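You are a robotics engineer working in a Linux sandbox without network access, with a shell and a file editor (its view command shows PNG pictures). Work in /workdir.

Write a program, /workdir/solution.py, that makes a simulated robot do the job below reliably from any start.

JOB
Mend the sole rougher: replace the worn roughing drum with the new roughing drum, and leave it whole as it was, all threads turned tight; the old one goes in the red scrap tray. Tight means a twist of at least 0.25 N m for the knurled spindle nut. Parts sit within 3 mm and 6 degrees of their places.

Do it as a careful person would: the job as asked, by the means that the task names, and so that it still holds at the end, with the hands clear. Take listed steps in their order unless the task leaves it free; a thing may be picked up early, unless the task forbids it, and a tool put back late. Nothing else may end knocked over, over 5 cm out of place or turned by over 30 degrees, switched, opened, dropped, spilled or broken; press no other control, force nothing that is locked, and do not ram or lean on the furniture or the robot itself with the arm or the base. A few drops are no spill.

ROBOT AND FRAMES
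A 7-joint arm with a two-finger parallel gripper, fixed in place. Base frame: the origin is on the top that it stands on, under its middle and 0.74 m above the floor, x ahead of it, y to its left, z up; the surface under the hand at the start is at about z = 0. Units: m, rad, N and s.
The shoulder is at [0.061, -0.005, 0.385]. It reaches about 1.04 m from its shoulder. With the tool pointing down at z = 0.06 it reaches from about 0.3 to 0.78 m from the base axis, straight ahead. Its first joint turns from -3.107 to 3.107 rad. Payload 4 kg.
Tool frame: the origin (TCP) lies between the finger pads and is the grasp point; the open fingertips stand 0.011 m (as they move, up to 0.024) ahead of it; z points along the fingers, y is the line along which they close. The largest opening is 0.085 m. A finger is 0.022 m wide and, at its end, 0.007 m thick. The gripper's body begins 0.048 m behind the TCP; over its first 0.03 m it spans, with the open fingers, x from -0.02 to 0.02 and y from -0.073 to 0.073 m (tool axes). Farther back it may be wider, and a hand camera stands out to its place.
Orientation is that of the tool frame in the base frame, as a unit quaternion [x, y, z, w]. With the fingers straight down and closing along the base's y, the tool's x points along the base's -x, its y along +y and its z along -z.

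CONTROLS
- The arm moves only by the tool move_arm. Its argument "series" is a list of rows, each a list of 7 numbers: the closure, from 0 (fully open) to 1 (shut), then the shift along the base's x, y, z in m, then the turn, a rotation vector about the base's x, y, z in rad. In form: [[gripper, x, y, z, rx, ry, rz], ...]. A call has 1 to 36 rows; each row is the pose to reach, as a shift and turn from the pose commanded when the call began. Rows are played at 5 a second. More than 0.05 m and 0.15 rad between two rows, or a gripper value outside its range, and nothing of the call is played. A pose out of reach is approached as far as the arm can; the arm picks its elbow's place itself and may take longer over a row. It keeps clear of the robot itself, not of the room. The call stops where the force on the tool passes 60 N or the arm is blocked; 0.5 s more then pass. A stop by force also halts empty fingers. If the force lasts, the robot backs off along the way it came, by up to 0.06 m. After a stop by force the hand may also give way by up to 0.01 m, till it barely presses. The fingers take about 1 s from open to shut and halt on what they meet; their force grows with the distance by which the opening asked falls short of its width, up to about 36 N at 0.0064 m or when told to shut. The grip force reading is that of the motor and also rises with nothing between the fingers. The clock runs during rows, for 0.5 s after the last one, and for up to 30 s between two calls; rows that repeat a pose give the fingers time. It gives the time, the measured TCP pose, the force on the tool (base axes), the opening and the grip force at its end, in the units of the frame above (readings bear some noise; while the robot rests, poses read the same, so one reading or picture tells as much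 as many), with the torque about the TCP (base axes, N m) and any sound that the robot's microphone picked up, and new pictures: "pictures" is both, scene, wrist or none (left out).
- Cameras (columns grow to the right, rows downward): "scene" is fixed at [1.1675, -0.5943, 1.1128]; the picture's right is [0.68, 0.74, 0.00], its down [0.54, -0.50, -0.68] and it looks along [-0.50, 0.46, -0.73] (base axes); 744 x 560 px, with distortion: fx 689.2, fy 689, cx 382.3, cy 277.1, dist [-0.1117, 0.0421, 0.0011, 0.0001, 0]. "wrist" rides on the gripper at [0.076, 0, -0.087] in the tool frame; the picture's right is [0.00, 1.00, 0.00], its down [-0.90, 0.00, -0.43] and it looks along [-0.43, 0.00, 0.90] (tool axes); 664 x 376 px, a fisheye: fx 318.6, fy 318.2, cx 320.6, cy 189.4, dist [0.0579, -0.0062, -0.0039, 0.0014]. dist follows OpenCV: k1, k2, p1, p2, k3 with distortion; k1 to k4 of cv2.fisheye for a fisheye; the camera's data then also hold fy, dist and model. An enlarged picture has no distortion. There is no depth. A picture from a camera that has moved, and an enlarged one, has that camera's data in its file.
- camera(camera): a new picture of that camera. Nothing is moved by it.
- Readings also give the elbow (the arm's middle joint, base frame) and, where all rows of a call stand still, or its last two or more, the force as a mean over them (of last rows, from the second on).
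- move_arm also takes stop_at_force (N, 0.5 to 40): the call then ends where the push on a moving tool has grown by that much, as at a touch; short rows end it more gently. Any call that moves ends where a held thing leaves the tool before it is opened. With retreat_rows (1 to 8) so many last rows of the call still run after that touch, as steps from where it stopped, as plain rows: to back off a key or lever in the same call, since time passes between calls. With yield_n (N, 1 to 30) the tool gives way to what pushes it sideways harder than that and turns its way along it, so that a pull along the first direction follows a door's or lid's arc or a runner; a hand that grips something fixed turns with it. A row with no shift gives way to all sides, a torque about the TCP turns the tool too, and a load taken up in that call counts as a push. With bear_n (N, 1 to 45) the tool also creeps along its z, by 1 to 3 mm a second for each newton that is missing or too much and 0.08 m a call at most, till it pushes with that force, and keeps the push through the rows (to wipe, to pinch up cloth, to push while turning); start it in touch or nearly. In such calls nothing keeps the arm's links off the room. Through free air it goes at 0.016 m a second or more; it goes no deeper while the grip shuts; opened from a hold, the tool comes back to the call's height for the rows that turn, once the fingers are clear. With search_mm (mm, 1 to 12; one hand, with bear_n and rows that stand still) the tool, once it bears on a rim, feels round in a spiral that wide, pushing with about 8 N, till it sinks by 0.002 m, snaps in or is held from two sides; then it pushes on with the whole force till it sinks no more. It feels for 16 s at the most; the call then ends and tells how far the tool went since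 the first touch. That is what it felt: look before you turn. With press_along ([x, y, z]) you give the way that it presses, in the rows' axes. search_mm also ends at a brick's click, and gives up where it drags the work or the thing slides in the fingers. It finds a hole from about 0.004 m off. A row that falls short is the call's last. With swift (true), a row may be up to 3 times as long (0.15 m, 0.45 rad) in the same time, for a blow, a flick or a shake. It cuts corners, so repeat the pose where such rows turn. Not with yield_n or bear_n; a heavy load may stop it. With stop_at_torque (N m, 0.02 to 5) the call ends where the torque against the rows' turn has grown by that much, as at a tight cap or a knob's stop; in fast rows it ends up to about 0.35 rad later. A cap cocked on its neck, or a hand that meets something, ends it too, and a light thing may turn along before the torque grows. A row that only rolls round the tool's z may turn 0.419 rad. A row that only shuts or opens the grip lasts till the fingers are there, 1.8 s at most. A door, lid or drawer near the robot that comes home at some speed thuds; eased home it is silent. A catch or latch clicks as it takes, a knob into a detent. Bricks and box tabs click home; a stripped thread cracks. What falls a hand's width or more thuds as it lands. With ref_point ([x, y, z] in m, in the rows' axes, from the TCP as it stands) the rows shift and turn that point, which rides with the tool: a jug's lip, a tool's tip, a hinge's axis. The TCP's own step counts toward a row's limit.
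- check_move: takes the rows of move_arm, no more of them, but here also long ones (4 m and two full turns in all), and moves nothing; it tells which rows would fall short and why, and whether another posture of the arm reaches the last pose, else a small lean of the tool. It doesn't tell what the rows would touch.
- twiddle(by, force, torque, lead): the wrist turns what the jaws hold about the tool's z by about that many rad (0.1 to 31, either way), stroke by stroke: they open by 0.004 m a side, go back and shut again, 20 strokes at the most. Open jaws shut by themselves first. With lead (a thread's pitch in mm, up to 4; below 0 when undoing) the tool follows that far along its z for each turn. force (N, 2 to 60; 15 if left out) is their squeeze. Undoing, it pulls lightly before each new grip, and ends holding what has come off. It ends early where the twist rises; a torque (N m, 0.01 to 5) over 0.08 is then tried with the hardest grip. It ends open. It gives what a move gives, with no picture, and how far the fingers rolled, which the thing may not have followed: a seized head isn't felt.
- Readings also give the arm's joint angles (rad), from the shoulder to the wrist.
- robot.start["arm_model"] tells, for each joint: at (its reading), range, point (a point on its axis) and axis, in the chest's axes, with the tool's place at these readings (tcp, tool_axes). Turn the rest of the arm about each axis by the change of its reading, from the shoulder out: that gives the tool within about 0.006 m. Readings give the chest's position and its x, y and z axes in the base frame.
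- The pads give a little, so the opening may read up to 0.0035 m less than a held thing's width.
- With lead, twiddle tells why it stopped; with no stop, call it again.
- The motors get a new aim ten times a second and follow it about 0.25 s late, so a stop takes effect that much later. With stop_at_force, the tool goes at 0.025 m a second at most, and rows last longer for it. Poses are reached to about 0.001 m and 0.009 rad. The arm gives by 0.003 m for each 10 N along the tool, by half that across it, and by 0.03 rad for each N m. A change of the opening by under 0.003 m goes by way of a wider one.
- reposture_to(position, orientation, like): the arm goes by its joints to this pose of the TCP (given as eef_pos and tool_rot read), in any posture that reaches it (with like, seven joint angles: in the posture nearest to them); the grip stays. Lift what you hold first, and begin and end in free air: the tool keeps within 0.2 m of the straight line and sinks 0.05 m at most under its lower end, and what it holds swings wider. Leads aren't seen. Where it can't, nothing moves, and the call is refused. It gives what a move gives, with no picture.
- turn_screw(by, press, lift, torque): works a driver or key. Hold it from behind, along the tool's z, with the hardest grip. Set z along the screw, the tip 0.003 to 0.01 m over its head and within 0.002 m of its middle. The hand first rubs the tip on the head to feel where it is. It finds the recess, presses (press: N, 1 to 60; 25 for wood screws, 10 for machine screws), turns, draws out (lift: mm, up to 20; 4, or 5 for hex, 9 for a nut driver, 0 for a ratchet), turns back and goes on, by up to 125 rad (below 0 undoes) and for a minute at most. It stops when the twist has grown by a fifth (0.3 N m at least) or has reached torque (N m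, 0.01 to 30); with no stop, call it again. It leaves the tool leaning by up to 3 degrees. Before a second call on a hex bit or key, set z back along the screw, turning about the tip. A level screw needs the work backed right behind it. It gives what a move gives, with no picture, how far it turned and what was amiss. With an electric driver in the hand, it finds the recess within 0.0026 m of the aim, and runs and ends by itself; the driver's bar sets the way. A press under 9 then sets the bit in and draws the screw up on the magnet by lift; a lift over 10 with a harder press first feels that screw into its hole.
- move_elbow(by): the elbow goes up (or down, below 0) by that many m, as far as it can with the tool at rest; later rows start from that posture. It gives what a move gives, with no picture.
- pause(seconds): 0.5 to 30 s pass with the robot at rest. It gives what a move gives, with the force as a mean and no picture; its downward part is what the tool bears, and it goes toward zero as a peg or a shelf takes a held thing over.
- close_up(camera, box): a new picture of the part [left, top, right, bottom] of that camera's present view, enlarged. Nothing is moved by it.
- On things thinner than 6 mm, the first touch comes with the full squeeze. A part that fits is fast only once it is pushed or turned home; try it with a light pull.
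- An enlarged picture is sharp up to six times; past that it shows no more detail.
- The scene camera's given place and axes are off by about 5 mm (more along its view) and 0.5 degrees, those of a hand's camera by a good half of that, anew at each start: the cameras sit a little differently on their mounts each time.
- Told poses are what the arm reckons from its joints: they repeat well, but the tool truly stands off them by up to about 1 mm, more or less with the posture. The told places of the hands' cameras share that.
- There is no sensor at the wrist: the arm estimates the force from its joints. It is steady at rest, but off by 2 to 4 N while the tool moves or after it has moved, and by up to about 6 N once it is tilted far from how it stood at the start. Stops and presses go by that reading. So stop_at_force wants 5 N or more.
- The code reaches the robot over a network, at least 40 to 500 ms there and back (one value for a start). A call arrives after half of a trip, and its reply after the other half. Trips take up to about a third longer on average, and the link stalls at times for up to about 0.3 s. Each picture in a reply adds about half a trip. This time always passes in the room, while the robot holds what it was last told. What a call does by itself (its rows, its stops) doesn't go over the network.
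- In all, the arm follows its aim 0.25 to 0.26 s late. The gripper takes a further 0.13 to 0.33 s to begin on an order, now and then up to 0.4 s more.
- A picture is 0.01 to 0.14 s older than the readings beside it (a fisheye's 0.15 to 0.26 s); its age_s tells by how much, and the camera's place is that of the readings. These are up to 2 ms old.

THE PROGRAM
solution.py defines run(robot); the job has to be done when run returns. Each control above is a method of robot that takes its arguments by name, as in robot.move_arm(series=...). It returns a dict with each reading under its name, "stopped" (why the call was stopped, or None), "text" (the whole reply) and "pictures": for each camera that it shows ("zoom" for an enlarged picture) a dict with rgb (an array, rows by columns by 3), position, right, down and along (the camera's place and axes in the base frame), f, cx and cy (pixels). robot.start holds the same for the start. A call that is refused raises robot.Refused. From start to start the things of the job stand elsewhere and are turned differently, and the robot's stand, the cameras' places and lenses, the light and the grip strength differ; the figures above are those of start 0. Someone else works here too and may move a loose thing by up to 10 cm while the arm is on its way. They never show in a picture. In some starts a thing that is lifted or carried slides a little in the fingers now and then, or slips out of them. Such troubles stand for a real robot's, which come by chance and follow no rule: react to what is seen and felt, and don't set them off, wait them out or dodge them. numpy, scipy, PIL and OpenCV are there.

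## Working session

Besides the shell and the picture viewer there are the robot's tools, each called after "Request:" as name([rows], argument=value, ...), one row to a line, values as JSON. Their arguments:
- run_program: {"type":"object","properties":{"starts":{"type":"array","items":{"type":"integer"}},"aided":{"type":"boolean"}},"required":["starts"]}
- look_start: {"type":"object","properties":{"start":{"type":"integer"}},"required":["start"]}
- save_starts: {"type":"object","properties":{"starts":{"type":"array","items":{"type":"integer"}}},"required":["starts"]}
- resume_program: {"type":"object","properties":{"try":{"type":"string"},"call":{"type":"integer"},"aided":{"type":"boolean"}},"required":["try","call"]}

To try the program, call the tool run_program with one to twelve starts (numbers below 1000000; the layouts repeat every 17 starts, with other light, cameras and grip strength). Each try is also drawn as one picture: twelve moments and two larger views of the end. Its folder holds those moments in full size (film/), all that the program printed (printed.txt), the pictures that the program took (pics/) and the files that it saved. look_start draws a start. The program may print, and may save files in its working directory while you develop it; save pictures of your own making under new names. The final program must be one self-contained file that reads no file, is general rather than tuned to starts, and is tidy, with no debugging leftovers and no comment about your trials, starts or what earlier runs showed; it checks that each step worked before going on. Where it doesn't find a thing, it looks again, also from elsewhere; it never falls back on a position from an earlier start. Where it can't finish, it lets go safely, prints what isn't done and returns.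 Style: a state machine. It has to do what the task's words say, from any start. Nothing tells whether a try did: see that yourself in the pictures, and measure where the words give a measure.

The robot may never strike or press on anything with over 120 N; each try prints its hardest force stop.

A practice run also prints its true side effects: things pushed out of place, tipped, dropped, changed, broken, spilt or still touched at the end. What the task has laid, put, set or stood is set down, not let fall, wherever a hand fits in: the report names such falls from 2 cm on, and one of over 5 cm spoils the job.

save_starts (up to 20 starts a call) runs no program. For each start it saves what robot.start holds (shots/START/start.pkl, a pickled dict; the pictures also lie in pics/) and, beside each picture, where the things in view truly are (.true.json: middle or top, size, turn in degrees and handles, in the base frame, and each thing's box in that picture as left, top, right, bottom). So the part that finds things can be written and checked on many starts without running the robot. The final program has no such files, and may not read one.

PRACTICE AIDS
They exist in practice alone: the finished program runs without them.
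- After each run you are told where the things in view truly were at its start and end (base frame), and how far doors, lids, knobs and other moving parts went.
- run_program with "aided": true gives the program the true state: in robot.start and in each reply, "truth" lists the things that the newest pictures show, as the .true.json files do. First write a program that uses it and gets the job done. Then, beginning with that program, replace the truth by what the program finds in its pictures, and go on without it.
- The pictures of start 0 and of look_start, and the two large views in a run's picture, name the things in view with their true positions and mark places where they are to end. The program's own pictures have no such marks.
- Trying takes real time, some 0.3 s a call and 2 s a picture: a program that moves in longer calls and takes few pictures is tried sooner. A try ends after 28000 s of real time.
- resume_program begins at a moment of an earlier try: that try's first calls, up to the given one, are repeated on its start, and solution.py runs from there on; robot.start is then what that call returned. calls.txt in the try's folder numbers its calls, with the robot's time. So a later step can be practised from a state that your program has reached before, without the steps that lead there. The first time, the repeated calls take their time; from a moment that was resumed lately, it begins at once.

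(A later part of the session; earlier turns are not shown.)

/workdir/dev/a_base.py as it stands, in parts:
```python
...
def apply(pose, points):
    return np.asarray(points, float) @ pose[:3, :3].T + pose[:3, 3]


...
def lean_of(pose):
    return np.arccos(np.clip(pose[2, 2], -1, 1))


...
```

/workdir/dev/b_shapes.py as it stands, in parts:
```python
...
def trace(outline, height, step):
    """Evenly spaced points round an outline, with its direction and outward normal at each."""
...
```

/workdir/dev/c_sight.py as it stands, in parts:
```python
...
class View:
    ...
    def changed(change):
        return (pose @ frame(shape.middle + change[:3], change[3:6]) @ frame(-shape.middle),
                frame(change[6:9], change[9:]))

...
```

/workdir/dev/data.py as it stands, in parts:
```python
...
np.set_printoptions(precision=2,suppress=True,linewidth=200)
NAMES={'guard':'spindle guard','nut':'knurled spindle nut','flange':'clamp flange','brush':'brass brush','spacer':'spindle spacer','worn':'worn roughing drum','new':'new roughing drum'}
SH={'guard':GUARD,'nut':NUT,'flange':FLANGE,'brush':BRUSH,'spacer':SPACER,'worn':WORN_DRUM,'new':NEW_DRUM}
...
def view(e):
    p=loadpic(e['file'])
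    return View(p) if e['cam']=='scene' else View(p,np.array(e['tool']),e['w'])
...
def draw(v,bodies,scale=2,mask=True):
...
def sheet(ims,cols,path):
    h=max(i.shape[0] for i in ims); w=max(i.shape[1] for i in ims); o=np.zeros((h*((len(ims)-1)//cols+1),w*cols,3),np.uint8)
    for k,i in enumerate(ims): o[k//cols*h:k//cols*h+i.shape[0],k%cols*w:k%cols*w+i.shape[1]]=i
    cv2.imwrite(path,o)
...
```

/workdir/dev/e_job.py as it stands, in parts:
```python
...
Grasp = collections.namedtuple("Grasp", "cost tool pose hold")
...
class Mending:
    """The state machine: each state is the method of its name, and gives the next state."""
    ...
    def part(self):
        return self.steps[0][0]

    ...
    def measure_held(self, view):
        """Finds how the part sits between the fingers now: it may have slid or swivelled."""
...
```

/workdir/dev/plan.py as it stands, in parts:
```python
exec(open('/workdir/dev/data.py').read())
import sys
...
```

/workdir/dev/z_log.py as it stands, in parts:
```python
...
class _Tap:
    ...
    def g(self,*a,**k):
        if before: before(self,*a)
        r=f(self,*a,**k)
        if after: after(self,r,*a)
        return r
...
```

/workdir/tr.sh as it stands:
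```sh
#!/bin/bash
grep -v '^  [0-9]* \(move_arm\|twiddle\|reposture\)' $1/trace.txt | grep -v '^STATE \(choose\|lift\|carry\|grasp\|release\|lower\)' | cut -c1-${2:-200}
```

```bash
cd /workdir; cat > seg.sh <<'E'
#!/bin/bash
# seg.sh run from to
awk -v a=$2 -v b=$3 '/^  [0-9]+ /{n=$1} n>=a && n<=b' $1/trace.txt | grep -v '^STATE choose' | sed 's/stopped in row \([0-9]*\): the force on the tool changed.*/TOUCH \1/' | ( [ -z "$4" ] && sed 's/ q=\[[^]]*\]//' || cat ) | cut -c1-330
E
chmod +x seg.sh; ./seg.sh runs/021_start2 80 145; ./tr.sh runs/021_start9 | sed -n 1,75p
```

```text
  80 move_arm[5] t=342.2 p=[0.4384, -0.0734, 0.1611] F=[2.0, 0.0, -1.0] w=0.0689 g=0.1 
STATE grasp worn drum put in the scrap tray
  grip cost 2.76 [-0.21, 1.02, 0.0, 1.66, -0.04, 1.08, -0.03]
  81 move_arm[3] t=343.4 p=[0.3939, -0.0614, 0.0949] F=[1.6, -0.7, 0.9] w=0.0689 g=0.1 
  82 move_arm[6] t=345.2 p=[0.3776, -0.0567, 0.0705] F=[1.0, -0.4, 0.6] w=0.0689 g=0.0 
  83 move_arm[3] t=347.5 p=[0.3779, -0.0567, 0.0707] F=[0.9, 0.3, 0.1] w=0.0529 g=40.8 
STATE lift worn drum put in the scrap tray
  84 move_arm[9] t=349.9 p=[0.3784, -0.0565, 0.2013] F=[0.0, 0.2, -1.5] w=0.0529 g=40.2 
STATE carry worn drum put in the scrap tray
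  85 move_arm[20] t=354.8 p=[0.6197, -0.0705, 0.1743] F=[0.9, 0.1, 0.8] w=0.0529 g=40.8 
  86 move_arm[1] t=355.6 p=[0.6333, -0.0568, 0.1736] F=[-0.6, 0.3, 0.5] w=0.0529 g=40.9 
  87 move_arm[1] t=356.4 p=[0.6332, -0.0571, 0.1739] F=[-0.4, 0.4, 0.4] w=0.0529 g=40.5 
  88 move_arm[2 wrist] t=357.4 p=[0.6333, -0.0571, 0.1737] F=[-0.5, 0.3, 0.5] w=0.0529 g=40.4 
  HELD carry worn drum 0.71 shift=[ 0.3 -0.1  0. ] err=[-0.9 -0.1 -0.3] lean=0.3/0
  89 move_arm[3] t=359.0 p=[0.633, -0.0579, 0.0931] F=[0.6, 0.3, 0.3] w=0.0529 g=40.5 
  90 move_arm[2 wrist] t=360.0 p=[0.633, -0.0576, 0.0932] F=[0.4, 0.2, 0.2] w=0.0529 g=40.5 
  HELD carry worn drum 0.57 shift=[-1.   0.2 14.3] err=[  5.9 -11.9 -12.6] lean=14.6/0
STATE lower worn drum put in the scrap tray
  91 move_arm[2] t=361.4 p=[0.6263, -0.044, 0.0579] F=[0.8, 0.4, 1.6] w=0.0529 g=41.1 
  92 move_arm[5] t=363.0 p=[0.6264, -0.0434, 0.0351] F=[0.5, 0.1, 4.7] w=0.0529 g=40.2 
SETBACK State.LOWER Setback('it has not come to rest in its place')
STATE lift worn drum put in the scrap tray
  93 move_arm[4] t=364.4 p=[0.6255, -0.0436, 0.0893] F=[1.8, 1.1, 0.6] w=0.0529 g=40.8 
STATE carry worn drum put in the scrap tray
  94 move_arm[5] t=366.0 p=[0.6379, -0.0402, 0.1812] F=[0.6, -0.4, 0.5] w=0.0529 g=41.0 
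  95 move_arm[1] t=366.8 p=[0.6384, -0.04, 0.1822] F=[0.6, 0.4, 0.6] w=0.0529 g=41.1 
  96 move_arm[2 wrist] t=367.8 p=[0.6384, -0.04, 0.1822] F=[0.6, 0.4, 0.8] w=0.0529 g=40.5 
  HELD carry worn drum 0.52 shift=[ 1.3  1.  -1.7] err=[  0.5 -14.1  -9.9] lean=3.7/11
  97 move_arm[3] t=369.5 p=[0.6377, -0.0449, 0.1013] F=[-0.7, 0.4, 0.8] w=0.0529 g=41.1 
  98 move_arm[2 wrist] t=370.5 p=[0.6378, -0.0448, 0.1014] F=[-0.7, 0.5, 0.8] w=0.0529 g=40.5 
  HELD carry worn drum 0.51 shift=[-1.1 -1.3  1.5] err=[ -0.7 -15.7 -10. ] lean=3.7/11
STATE lower worn drum put in the scrap tray
  99 move_arm[2] t=371.9 p=[0.6405, -0.0426, 0.0574] F=[0.9, 0.6, 1.3] w=0.0529 g=39.9 
  100 move_arm[5] t=373.5 p=[0.6402, -0.0433, 0.0349] F=[1.0, 0.4, 5.4] w=0.0529 g=40.9 
SETBACK State.LOWER Setback('it has not come to rest in its place')
STATE lift worn drum put in the scrap tray
  101 move_arm[4] t=374.9 p=[0.64, -0.0431, 0.0876] F=[0.7, 0.2, -0.5] w=0.0529 g=40.6 
STATE carry worn drum put in the scrap tray
  102 move_arm[5] t=376.5 p=[0.6277, -0.0456, 0.181] F=[1.9, 0.2, 0.4] w=0.0529 g=40.6 
  103 move_arm[1] t=377.3 p=[0.6281, -0.0457, 0.1806] F=[2.1, 0.3, 0.4] w=0.0529 g=40.4 
  104 move_arm[2 wrist] t=378.3 p=[0.6281, -0.0457, 0.1806] F=[1.9, 0.4, 0.3] w=0.0529 g=40.4 
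  HELD carry worn drum 0.54 shift=[-0.   0.4  0.1] err=[  6.9 -13.7  -9.9] lean=3.8/11
  105 move_arm[3] t=379.9 p=[0.626, -0.0404, 0.1] F=[1.2, 0.3, 1.0] w=0.0529 g=41.3 
  106 move_arm[2 wrist] t=380.9 p=[0.626, -0.0405, 0.1009] F=[1.0, 0.4, 1.1] w=0.0529 g=40.5 
  HELD carry worn drum 0.49 shift=[ 1.3 -0.8 -0.8] err=[  5.4 -13.6  -9.9] lean=3.6/11
STATE lower worn drum put in the scrap tray
  107 move_arm[2] t=382.3 p=[0.6282, -0.0425, 0.0565] F=[0.9, -0.2, 0.6] w=0.0529 g=40.7 
  108 move_arm[5] t=384.6 p=[0.6276, -0.0424, 0.0352] F=[0.2, 0.8, 2.9] w=0.0529 g=40.6 ["TOUCH 5
STATE release worn drum put in the scrap tray
  109 move_arm[3] t=386.2 p=[0.6276, -0.0425, 0.0351] F=[0.5, 1.3, 2.3] w=0.0648 g=0.0 
  110 move_arm[5] t=387.8 p=[0.6039, 0.0027, 0.0834] F=[1.2, -0.1, 0.4] w=0.0648 g=0.0 
  111 move_arm[2 wrist] t=388.8 p=[0.6042, 0.002, 0.0833] F=[0.9, 0.3, 0.6] w=0.0648 g=0.0 
  SIGHT release worn drum 0.63 err=[-1.8 -0.  -0.9] lean=0.0/0
STATE approach new drum fitted to the machine
  112 move_arm[20] t=393.8 p=[0.4725, -0.1946, 0.1327] F=[0.0, -0.2, -0.3] w=0.0689 g=0.0 
  113 move_arm[13] t=397.1 p=[0.4822, -0.2579, 0.127] F=[-0.5, -1.1, 1.9] w=0.0689 g=0.0 
  114 move_arm[1] t=397.9 p=[0.4818, -0.2576, 0.1271] F=[-0.2, -0.8, 1.0] w=0.0689 g=0.0 
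  115 move_arm[2 wrist] t=398.9 p=[0.4818, -0.2576, 0.1271] F=[0.0, -0.9, 1.1] w=0.0689 g=0.0 
  SIGHT approach new drum 0.77 err=[ 0.3 -0.1 -0.1] lean=0.0/0
  116 move_arm[3] t=400.2 p=[0.4732, -0.2138, 0.0618] F=[-0.5, -0.7, 1.4] w=0.0689 g=0.1 
  117 move_arm[2 wrist] t=401.2 p=[0.4732, -0.2138, 0.0617] F=[-0.7, -0.5, 1.0] w=0.0689 g=0.1 
  SIGHT approach new drum 0.73 err=[ 0.2 -0.2 -0.2] lean=0.0/0
STATE grasp new drum fitted to the machine
  grip cost 2.08 [-0.69, 1.2, 0.0, 1.31, -0.4, 1.16, -0.41]
  118 move_arm[1] t=402.1 p=[0.4721, -0.208, 0.0532] F=[1.6, -0.5, 1.0] w=0.0689 g=0.1 
  119 move_arm[6] t=403.9 p=[0.4675, -0.1919, 0.0285] F=[0.5, -1.0, 0.6] w=0.0689 g=0.0 
  120 move_arm[3] t=405.9 p=[0.4675, -0.1922, 0.0287] F=[0.9, -0.5, 0.5] w=0.0529 g=40.5 
STATE lift new drum fitted to the machine
  121 move_arm[4] t=407.3 p=[0.4677, -0.1921, 0.0843] F=[1.3, -0.1, -2.9] w=0.0529 g=40.3 
STATE carry new drum fitted to the machine
  122 move_arm[12] t=410.4 p=[0.378, -0.0566, 0.2] F=[0.0, 0.4, 0.0] w=0.0529 g=40.7 
  123 move_arm[2 wrist] t=411.4 p=[0.3777, -0.0571, 0.2008] F=[0.0, 0.6, -0.9] w=0.0529 g=40.8 
  HELD carry new drum 0.82 shift=[ 0.2  0.1 -0.1] err=[ 0.1 -0.1  0. ] lean=0.2/0
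STATE lower new drum fitted to the machine
  124 move_arm[1] t=412.4 p=[0.3777, -0.0573, 0.1837] F=[0.8, -0.7, -0.1] w=0.0529 g=40.9 
  125 move_arm[20] t=417.0 p=[0.3776, -0.0566, 0.0867] F=[0.5, -2.6, 1.2] w=0.0529 g=40.8 
  126 move_arm[5] t=418.7 p=[0.3777, -0.0568, 0.0708] F=[0.8, 0.2, 1.2] w=0.0529 g=40.6 ["TOUCH 5
STATE release new drum fitted to the machine
  127 move_arm[3] t=420.5 p=[0.3778, -0.0567, 0.0707] F=[-0.2, -0.1, 0.3] w=0.0648 g=0.0 
  128 move_arm[5] t=422.1 p=[0.4167, -0.0657, 0.1281] F=[1.0, 0.5, -1.0] w=0.0648 g=0.2 
  129 move_arm[2 wrist] t=423.1 p=[0.4164, -0.0658, 0.1277] F=[0.9, 0.4, -1.0] w=0.0648 g=0.0 
  SIGHT release new drum 0.74 err=[ 0.1  0.2 -0.5] lean=0.4/0
STATE approach spacer fitted to the machine
  130 move_arm[6] t=425.1 p=[0.5299, -0.1141, 0.147] F=[-0.8, 0.5, 0.5] w=0.0467 g=0.1 
  131 move_arm[1] t=425.9 p=[0.5297, -0.1145, 0.146] F=[0.0, -0.1, 1.3] w=0.0467 g=0.0 
  132 move_arm[2 wrist] t=426.9 p=[0.5298, -0.1145, 0.1461] F=[-0.2, 0.0, 1.3] w=0.0467 g=0.1 
  SIGHT approach spacer 0.78 err=[ 0.  -0.2 -0.2] lean=0.0/0
  133 move_arm[3] t=428.2 p=[0.5302, -0.1139, 0.0658] F=[0.7, 0.2, 0.9] w=0.0467 g=0.0 
  134 move_arm[2 wrist] t=429.2 p=[0.5298, -0.1141, 0.0661] F=[1.0, 0.8, 0.1] w=0.0467 g=0.1 
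  SIGHT approach spacer 0.00 none
SETBACK State.APPROACH Setback('it is not where it was')
STATE hunt spacer fitted to the machine
  135 move_arm[3] t=430.9 p=[0.5299, -0.1142, 0.0661] F=[0.9, 0.9, 0.2] w=0.0589 g=0.0 
  136 move_arm[4] t=432.3 p=[0.53, -0.1143, 0.1365] F=[-0.2, -1.0, -1.4] w=0.0589 g=0.1 
  137 move_arm[11] t=435.1 p=[0.5294, -0.1139, 0.3798] F=[0.2, 0.6, -0.5] w=0.0848 g=0.1 
  138 move_arm[2 wrist] t=436.1 p=[0.5298, -0.114, 0.3796] F=[0.6, 0.5, 0.3] w=0.0848 g=0.1 
  139 move_arm[20] t=440.8 p=[0.5302, -0.1147, 0.3801] F=[0.4, 0.3, 1.0] w=0.0848 g=0.0 
  140 move_arm[1] t=441.6 p=[0.5306, -0.1146, 0.3804] F=[-0.1, 0.2, 0.4] w=0.0848 g=0.1 
  141 move_arm[2 both] t=442.6 p=[0.5306, -0.1142, 0.3803] F=[0.2, 0.3, 0.3] w=0.0848 g=0.0 
  FALLEN hunt spacer 0.84 err=[0.6 1.  0.8] lean=1.4/0
  142 move_arm[9] t=446.3 p=[0.466, -0.1639, 0.1137] F=[-0.1, 0.9, 0.6] w=0.0848 g=0.0 
  143 move_arm[2 wrist] t=447.3 p=[0.4661, -0.1638, 0.1142] F=[0.0, 0.8, 0.1] w=0.0848 g=0.0 
  144 move_arm[11] t=450.2 p=[0.4668, -0.1641, 0.1146] F=[1.0, -0.3, -0.4] w=0.0848 g=0.2 
  145 move_arm[2 wrist] t=451.2 p=[0.4667, -0.1643, 0.1144] F=[1.1, -0.2, 0.0] w=0.0848 g=0.1 
STATE survey guard laid aside
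  CAL [369.9 -55.6  -0. ] 0.14 [-3.1 -0.1 -5.2] [-0.21, -0.15, -0.05] err=[-0.2 -0.7 -1.4] lean=0.0/0 yaw=0.1
  SURVEY tray [ 580.5 -177.4   -0.2] leaflet [459.3 164.7   1. ] drum [ 393.1 -175.3   -1.4]
STATE approach guard laid aside
  grip cost 0.04 [-0.14, 0.39, 0.0, 2.24, 0.0, 0.5, 0.14]
  HELD carry guard 0.82 shift=[-0.2 -0.1 -0.3] err=[-0.4 -0.2 -1.4] lean=0.1/0 yaw=0.3
  SIGHT release guard 0.83 err=[-0.8 -0.9 -1.9] lean=0.0/0 yaw=-0.2
STATE approach spindle nut laid aside
  grip cost 0.44 [-0.18, 0.49, 0.0, 2.27, 0.0, 0.38, -0.08]
STATE unscrew spindle nut laid aside
  HELD carry spindle nut 0.61 shift=[-6.3  0.5  2.8] err=[-2.   1.2 -4. ] lean=26.9/0 yaw=-13.6
  HELD carry spindle nut 0.60 shift=[-0.8 -0.3  0.2] err=[-1.  -1.5 -5.7] lean=0.8/27 yaw=17.9
  SIGHT release spindle nut 0.13 err=[-0.1 -0.8 -0.2] lean=0.0/0 yaw=17.1
SETBACK State.RELEASE Setback('it is not seen where it was put')
STATE hunt spindle nut laid aside
  FALLEN hunt spindle nut 0.83 err=[ 0.3 -0.7 -0.1] lean=2.1/0 yaw=-17.8
  FALLEN hunt spindle nut 0.70 err=[-0.4 -1.  -0.4] lean=4.0/0 yaw=-16.3
STATE approach clamp flange laid aside
  grip cost 0.08 [-0.18, 0.53, 0.0, 2.28, 0.0, 0.33, -0.08]
  HELD carry clamp flange 0.71 shift=[ 1.   0.2 -1.5] err=[ 0.8 -0.8  1.2] lean=2.3/0
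  SIGHT release clamp flange 0.52 err=[ 0.5 -0.7  0.1] lean=0.0/0
STATE approach brass brush laid aside
  grip cost 0.04 [-0.18, 0.57, 0.0, 2.29, 0.0, 0.29, -0.08]
SETBACK State.LIFT Dropped('it has left the fingers')
STATE hunt brass brush laid aside
  FALLEN hunt brass brush 0.80 err=[-0.4 -0.4 -1. ] lean=0.0/0
  FALLEN hunt brass brush 0.75 err=[-0.5 -0.7 -0.6] lean=0.6/0
STATE approach brass brush laid aside
  grip cost 0.04 [-0.18, 0.57, 0.0, 2.29, 0.0, 0.29, -0.11]
  HELD carry brass brush 0.58 shift=[ 0.8 -0.3 -1.3] err=[ 0.5 -0.5  0.9] lean=1.8/0
  SIGHT release brass brush 0.71 err=[-0.7 -0.3 -0.9] lean=0.0/0
STATE approach spacer laid aside
  grip cost 1.00 [-0.18, 0.64, 0.0, 2.3, 0.0, 0.2, -0.08]
SETBACK State.LIFT Dropped('it has left the fingers')
STATE hunt spacer laid aside
  FALLEN hunt spacer 0.82 err=[ 0.2  0.  -0.9] lean=2.6/0
  FALLEN hunt spacer 0.72 err=[ 0.1 -0.3 -0.5] lean=0.7/0
STATE approach spacer laid aside
  grip cost 1.09 [-0.18, 0.64, 0.0, 2.3, 0.0, 0.2, -0.08]
  HELD carry spacer 0.79 shift=[-1.1 -0.3  2. ] err=[-1.  -1.1 -1.9] lean=1.3/0
  SIGHT release spacer 0.91 err=[-0.6 -0.7 -0.9] lean=0.0/0
STATE approach worn drum put in the scrap tray
  grip cost 2.71 [-0.21, 1.02, 0.0, 1.66, -0.03, 1.08, -0.03]
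SETBACK State.LIFT Dropped('it has left the fingers')
STATE hunt worn drum put in the scrap tray
  FALLEN hunt worn drum 0.71 err=[ 0.2 -0.1 -1.5] lean=1.9/0
  FALLEN hunt worn drum 0.61 err=[-0.9 -0.1 -1.1] lean=3.2/0
STATE approach worn drum put in the scrap tray
  UNWIND
  grip cost 2.72 [-0.22, 1.02, 0.0, 1.66, -0.05, 1.07, -0.04]
  HELD carry worn drum 0.62 shift=[-0.2 -0.8 -0.4] err=[ 0.3 -0.6 -0.1] lean=0.6/0
  HELD carry worn drum 0.60 shift=[-0.3  0.6 -0.1] err=[ 0.3  0.  -0.1] lean=0.1/1
  SIGHT release worn drum 0.68 err=[-0.5 -0.3 -0.1] lean=0.0/0
STATE approach new drum fitted to the machine
  SIGHT approach new drum 0.71 err=[ 1.3  0.2 -1.5] lean=0.0/0
  SIGHT approach new drum 0.63 err=[ 0.3 -0.2 -0.7] lean=0.0/0
  SIGHT approach new drum 0.70 err=[-0.9  0.  -0.6] lean=0.0/0
  SIGHT approach new drum 0.57 err=[-0.4 -0.4  0. ] lean=0.0/0
  grip cost 2.05 [-0.63, 1.18, 0.0, 1.4, -0.27, 1.15, -0.25]
  HELD carry new drum 0.66 shift=[0.2 0.4 1.7] err=[-1.5 -0.3 -0.8] lean=0.5/0
  SIGHT release new drum 0.76 err=[-0.3  0.5 -1.1] lean=0.3/0
STATE approach spacer fitted to the machine
  SIGHT approach spacer 0.85 err=[-0.5 -0.8 -0.6] lean=0.0/0
  SIGHT approach spacer 0.81 err=[-0.7 -0.9 -1.2] lean=0.0/0
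  grip cost 1.05 [0.05, 0.98, 0.0, 1.73, 0.0, 0.44, 0.49]
  HELD carry spacer 0.75 shift=[-0.5  0.2  1.9] err=[-1.5  0.  -2.2] lean=1.6/0
  SIGHT release spacer 0.77 err=[ 0.7 -0.6  0.1] lean=1.2/0
STATE approach brass brush fitted to the machine
  SIGHT approach brass brush 0.71 err=[-0.2 -0.4 -0.4] lean=0.0/0
  SIGHT approach brass brush 0.71 err=[-0.6 -0.2 -1. ] lean=0.0/0
  grip cost 0.34 [-0.72, 0.87, 0.0, 2.11, 0.0, 0.16, -0.08]
  HELD carry brass brush 0.55 shift=[ 0.7 -0.5 -1.5] err=[1.1 0.4 0.6] lean=2.1/0
  SIGHT release brass brush 0.74 err=[-0.  -0.5 -0.3] lean=0.6/0
STATE approach clamp flange fitted to the machine
  SIGHT approach clamp flange 0.73 err=[ 0.4 -0.4  0. ] lean=0.0/0
```

```bash
cd /workdir && ./seg.sh runs/021_start9 72 75; ./seg.sh runs/021_start9 101 104;  ./seg.sh runs/021_start9 131 134; cat > dev/bench.py <<'E'
exec(open('/workdir/dev/data.py').read())
PARTS={p.name:p for p in [guard,nut,flange,brush,spacer,worn_drum,new_drum]}
TN={'guard':'spindle guard','spindle nut':'knurled spindle nut','clamp flange':'clamp flange','brass brush':'brass brush','spacer':'spindle spacer','worn drum':'worn roughing drum','new drum':'new roughing drum'}
def load(f):
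    d=pickle.load(open(f,'rb'))
    class R: start=dict(eef_pos=d['tool'][:3,3],tool_rot=Rotation.from_matrix(d['tool'][:3,:3]).as_quat(),opening=d['w'],pictures={'wrist':d['pic']})
    m=Mending(R); m.arm.mount=d['mount']; m.machine,m.tray,m.leaflet=d['machine'],d['tray'],d['leaflet']
    m.places={PARTS[k]:v for k,v in d['places'].items()}; p=PARTS[d['part']]; m.steps=[(p,d['goal'])]
    m.grip=Grasp(0,None,None,p.holds[d['hold']]); m.held=d.get('held')
    t=[t for t in d['truth'] or [] if t['name']==TN[d['part']]]
    return m,m.arm.view(),(t[0] if t else None),d
def error(m,pose,t):
    if t is None or pose is None: return np.zeros(3),0
    return (apply(pose,m.part.shape.middle)-t['centre'])*1e3,np.degrees(lean_of(pose))-t['tilt']
def crop(v,bodies,label,box=(170,90,470,340),scale=2):
    im=draw(v,bodies,scale,False)[box[1]*scale:box[3]*scale,box[0]*scale:box[2]*scale].copy(); cv2.putText(im,label,(5,20),0,.6,(0,0,255),2); return im
E
cat > /tmp/t3.py <<'E'
exec(open('/workdir/dev/bench.py').read())
ims=[]
for f in ['021_start2/held_088','021_start2/held_090','021_start2/held_096']+[g[14:-4] for g in sorted(glob.glob('/workdir/runs/021_start9/held_0[34]*'))]:
    m,v,t,d=load(f'/workdir/runs/{f}.pkl'); h=m.held
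    ims.append(crop(v,[],f))
    r=m.measure_held(v); print(f,r,error(m,d['tool']@m.held,t))
    ims.append(crop(v,[(m.part.shape,d['tool']@m.held)],'%.2f'%r))
sheet(ims,4,'/tmp/o.png')
E
python3 /tmp/t3.py
```

```text
  72 move_arm[7] t=384.1 p=[0.3692, -0.0556, 0.1295] F=[0.4, -0.2, 0.6] w=0.0528 g=0.1 
  73 move_arm[3] t=386.5 p=[0.3692, -0.0557, 0.1297] F=[0.8, -0.6, 2.5] w=0.036 g=35.3 
STATE lift brass brush laid aside
  74 move_arm[6] t=388.8 p=[0.3692, -0.0556, 0.2093] F=[-0.2, 0.5, 1.1] w=0.0317 g=0.1 ['stopped in row 6: the held thing left the tool; the commanded pose is now the measured one']
SETBACK State.LIFT Dropped('it has left the fingers')
STATE hunt brass brush laid aside
  75 move_arm[3] t=390.7 p=[0.3692, -0.0557, 0.2093] F=[-0.3, 0.3, 0.7] w=0.0432 g=0.0 
  101 move_arm[6] t=452.4 p=[0.3704, -0.0557, 0.1043] F=[-0.5, 0.3, 1.6] w=0.0472 g=0.0 
  102 move_arm[3] t=454.3 p=[0.3704, -0.0558, 0.1045] F=[-0.5, 0.4, 1.2] w=0.0301 g=31.1 
STATE lift spacer laid aside
  103 move_arm[7] t=456.4 p=[0.3698, -0.0562, 0.1771] F=[-0.2, 0.3, 2.2] w=0.0259 g=0.0 ['stopped in row 7: the held thing left the tool; the commanded pose is now the measured one']
SETBACK State.LIFT Dropped('it has left the fingers')
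STATE hunt spacer laid aside
  104 move_arm[3] t=457.9 p=[0.3692, -0.0563, 0.1761] F=[1.4, 0.6, 1.1] w=0.0381 g=0.1 
  131 move_arm[6] t=514.9 p=[0.3776, -0.0576, 0.0705] F=[0.7, 1.2, 2.5] w=0.0685 g=0.2 
  132 move_arm[3] t=516.9 p=[0.3775, -0.0574, 0.0708] F=[1.0, -0.1, 1.3] w=0.0528 g=38.9 
STATE lift worn drum put in the scrap tray
  133 move_arm[9] t=519.6 p=[0.3775, -0.0575, 0.1974] F=[0.3, 0.3, 1.5] w=0.0451 g=0.1 ['stopped in row 9: the held thing left the tool; the commanded pose is now the measured one']
SETBACK State.LIFT Dropped('it has left the fingers')
STATE hunt worn drum put in the scrap tray
  134 move_arm[3] t=521.4 p=[0.3776, -0.0576, 0.1975] F=[-0.4, 0.9, 1.0] w=0.0573 g=0.1 
021_start2/held_088 0.7092033505470712 (array([-0.92, -0.06, -0.33]), np.float64(0.2940444937401714))
021_start2/held_090 0.5688508224194965 (array([  5.86, -11.93, -12.56]), np.float64(14.635625793248892))
021_start2/held_096 0.5168667262296076 (array([  0.48, -14.09,  -9.89]), np.float64(-7.2835917304328905))
021_start9/held_037 0.6067005590215675 (array([-2.01,  1.22, -4.05]), np.float64(26.891774792707842))
021_start9/held_039 0.5973608500742825 (array([-0.97, -1.52, -5.7 ]), np.float64(-26.16123620324046))
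```

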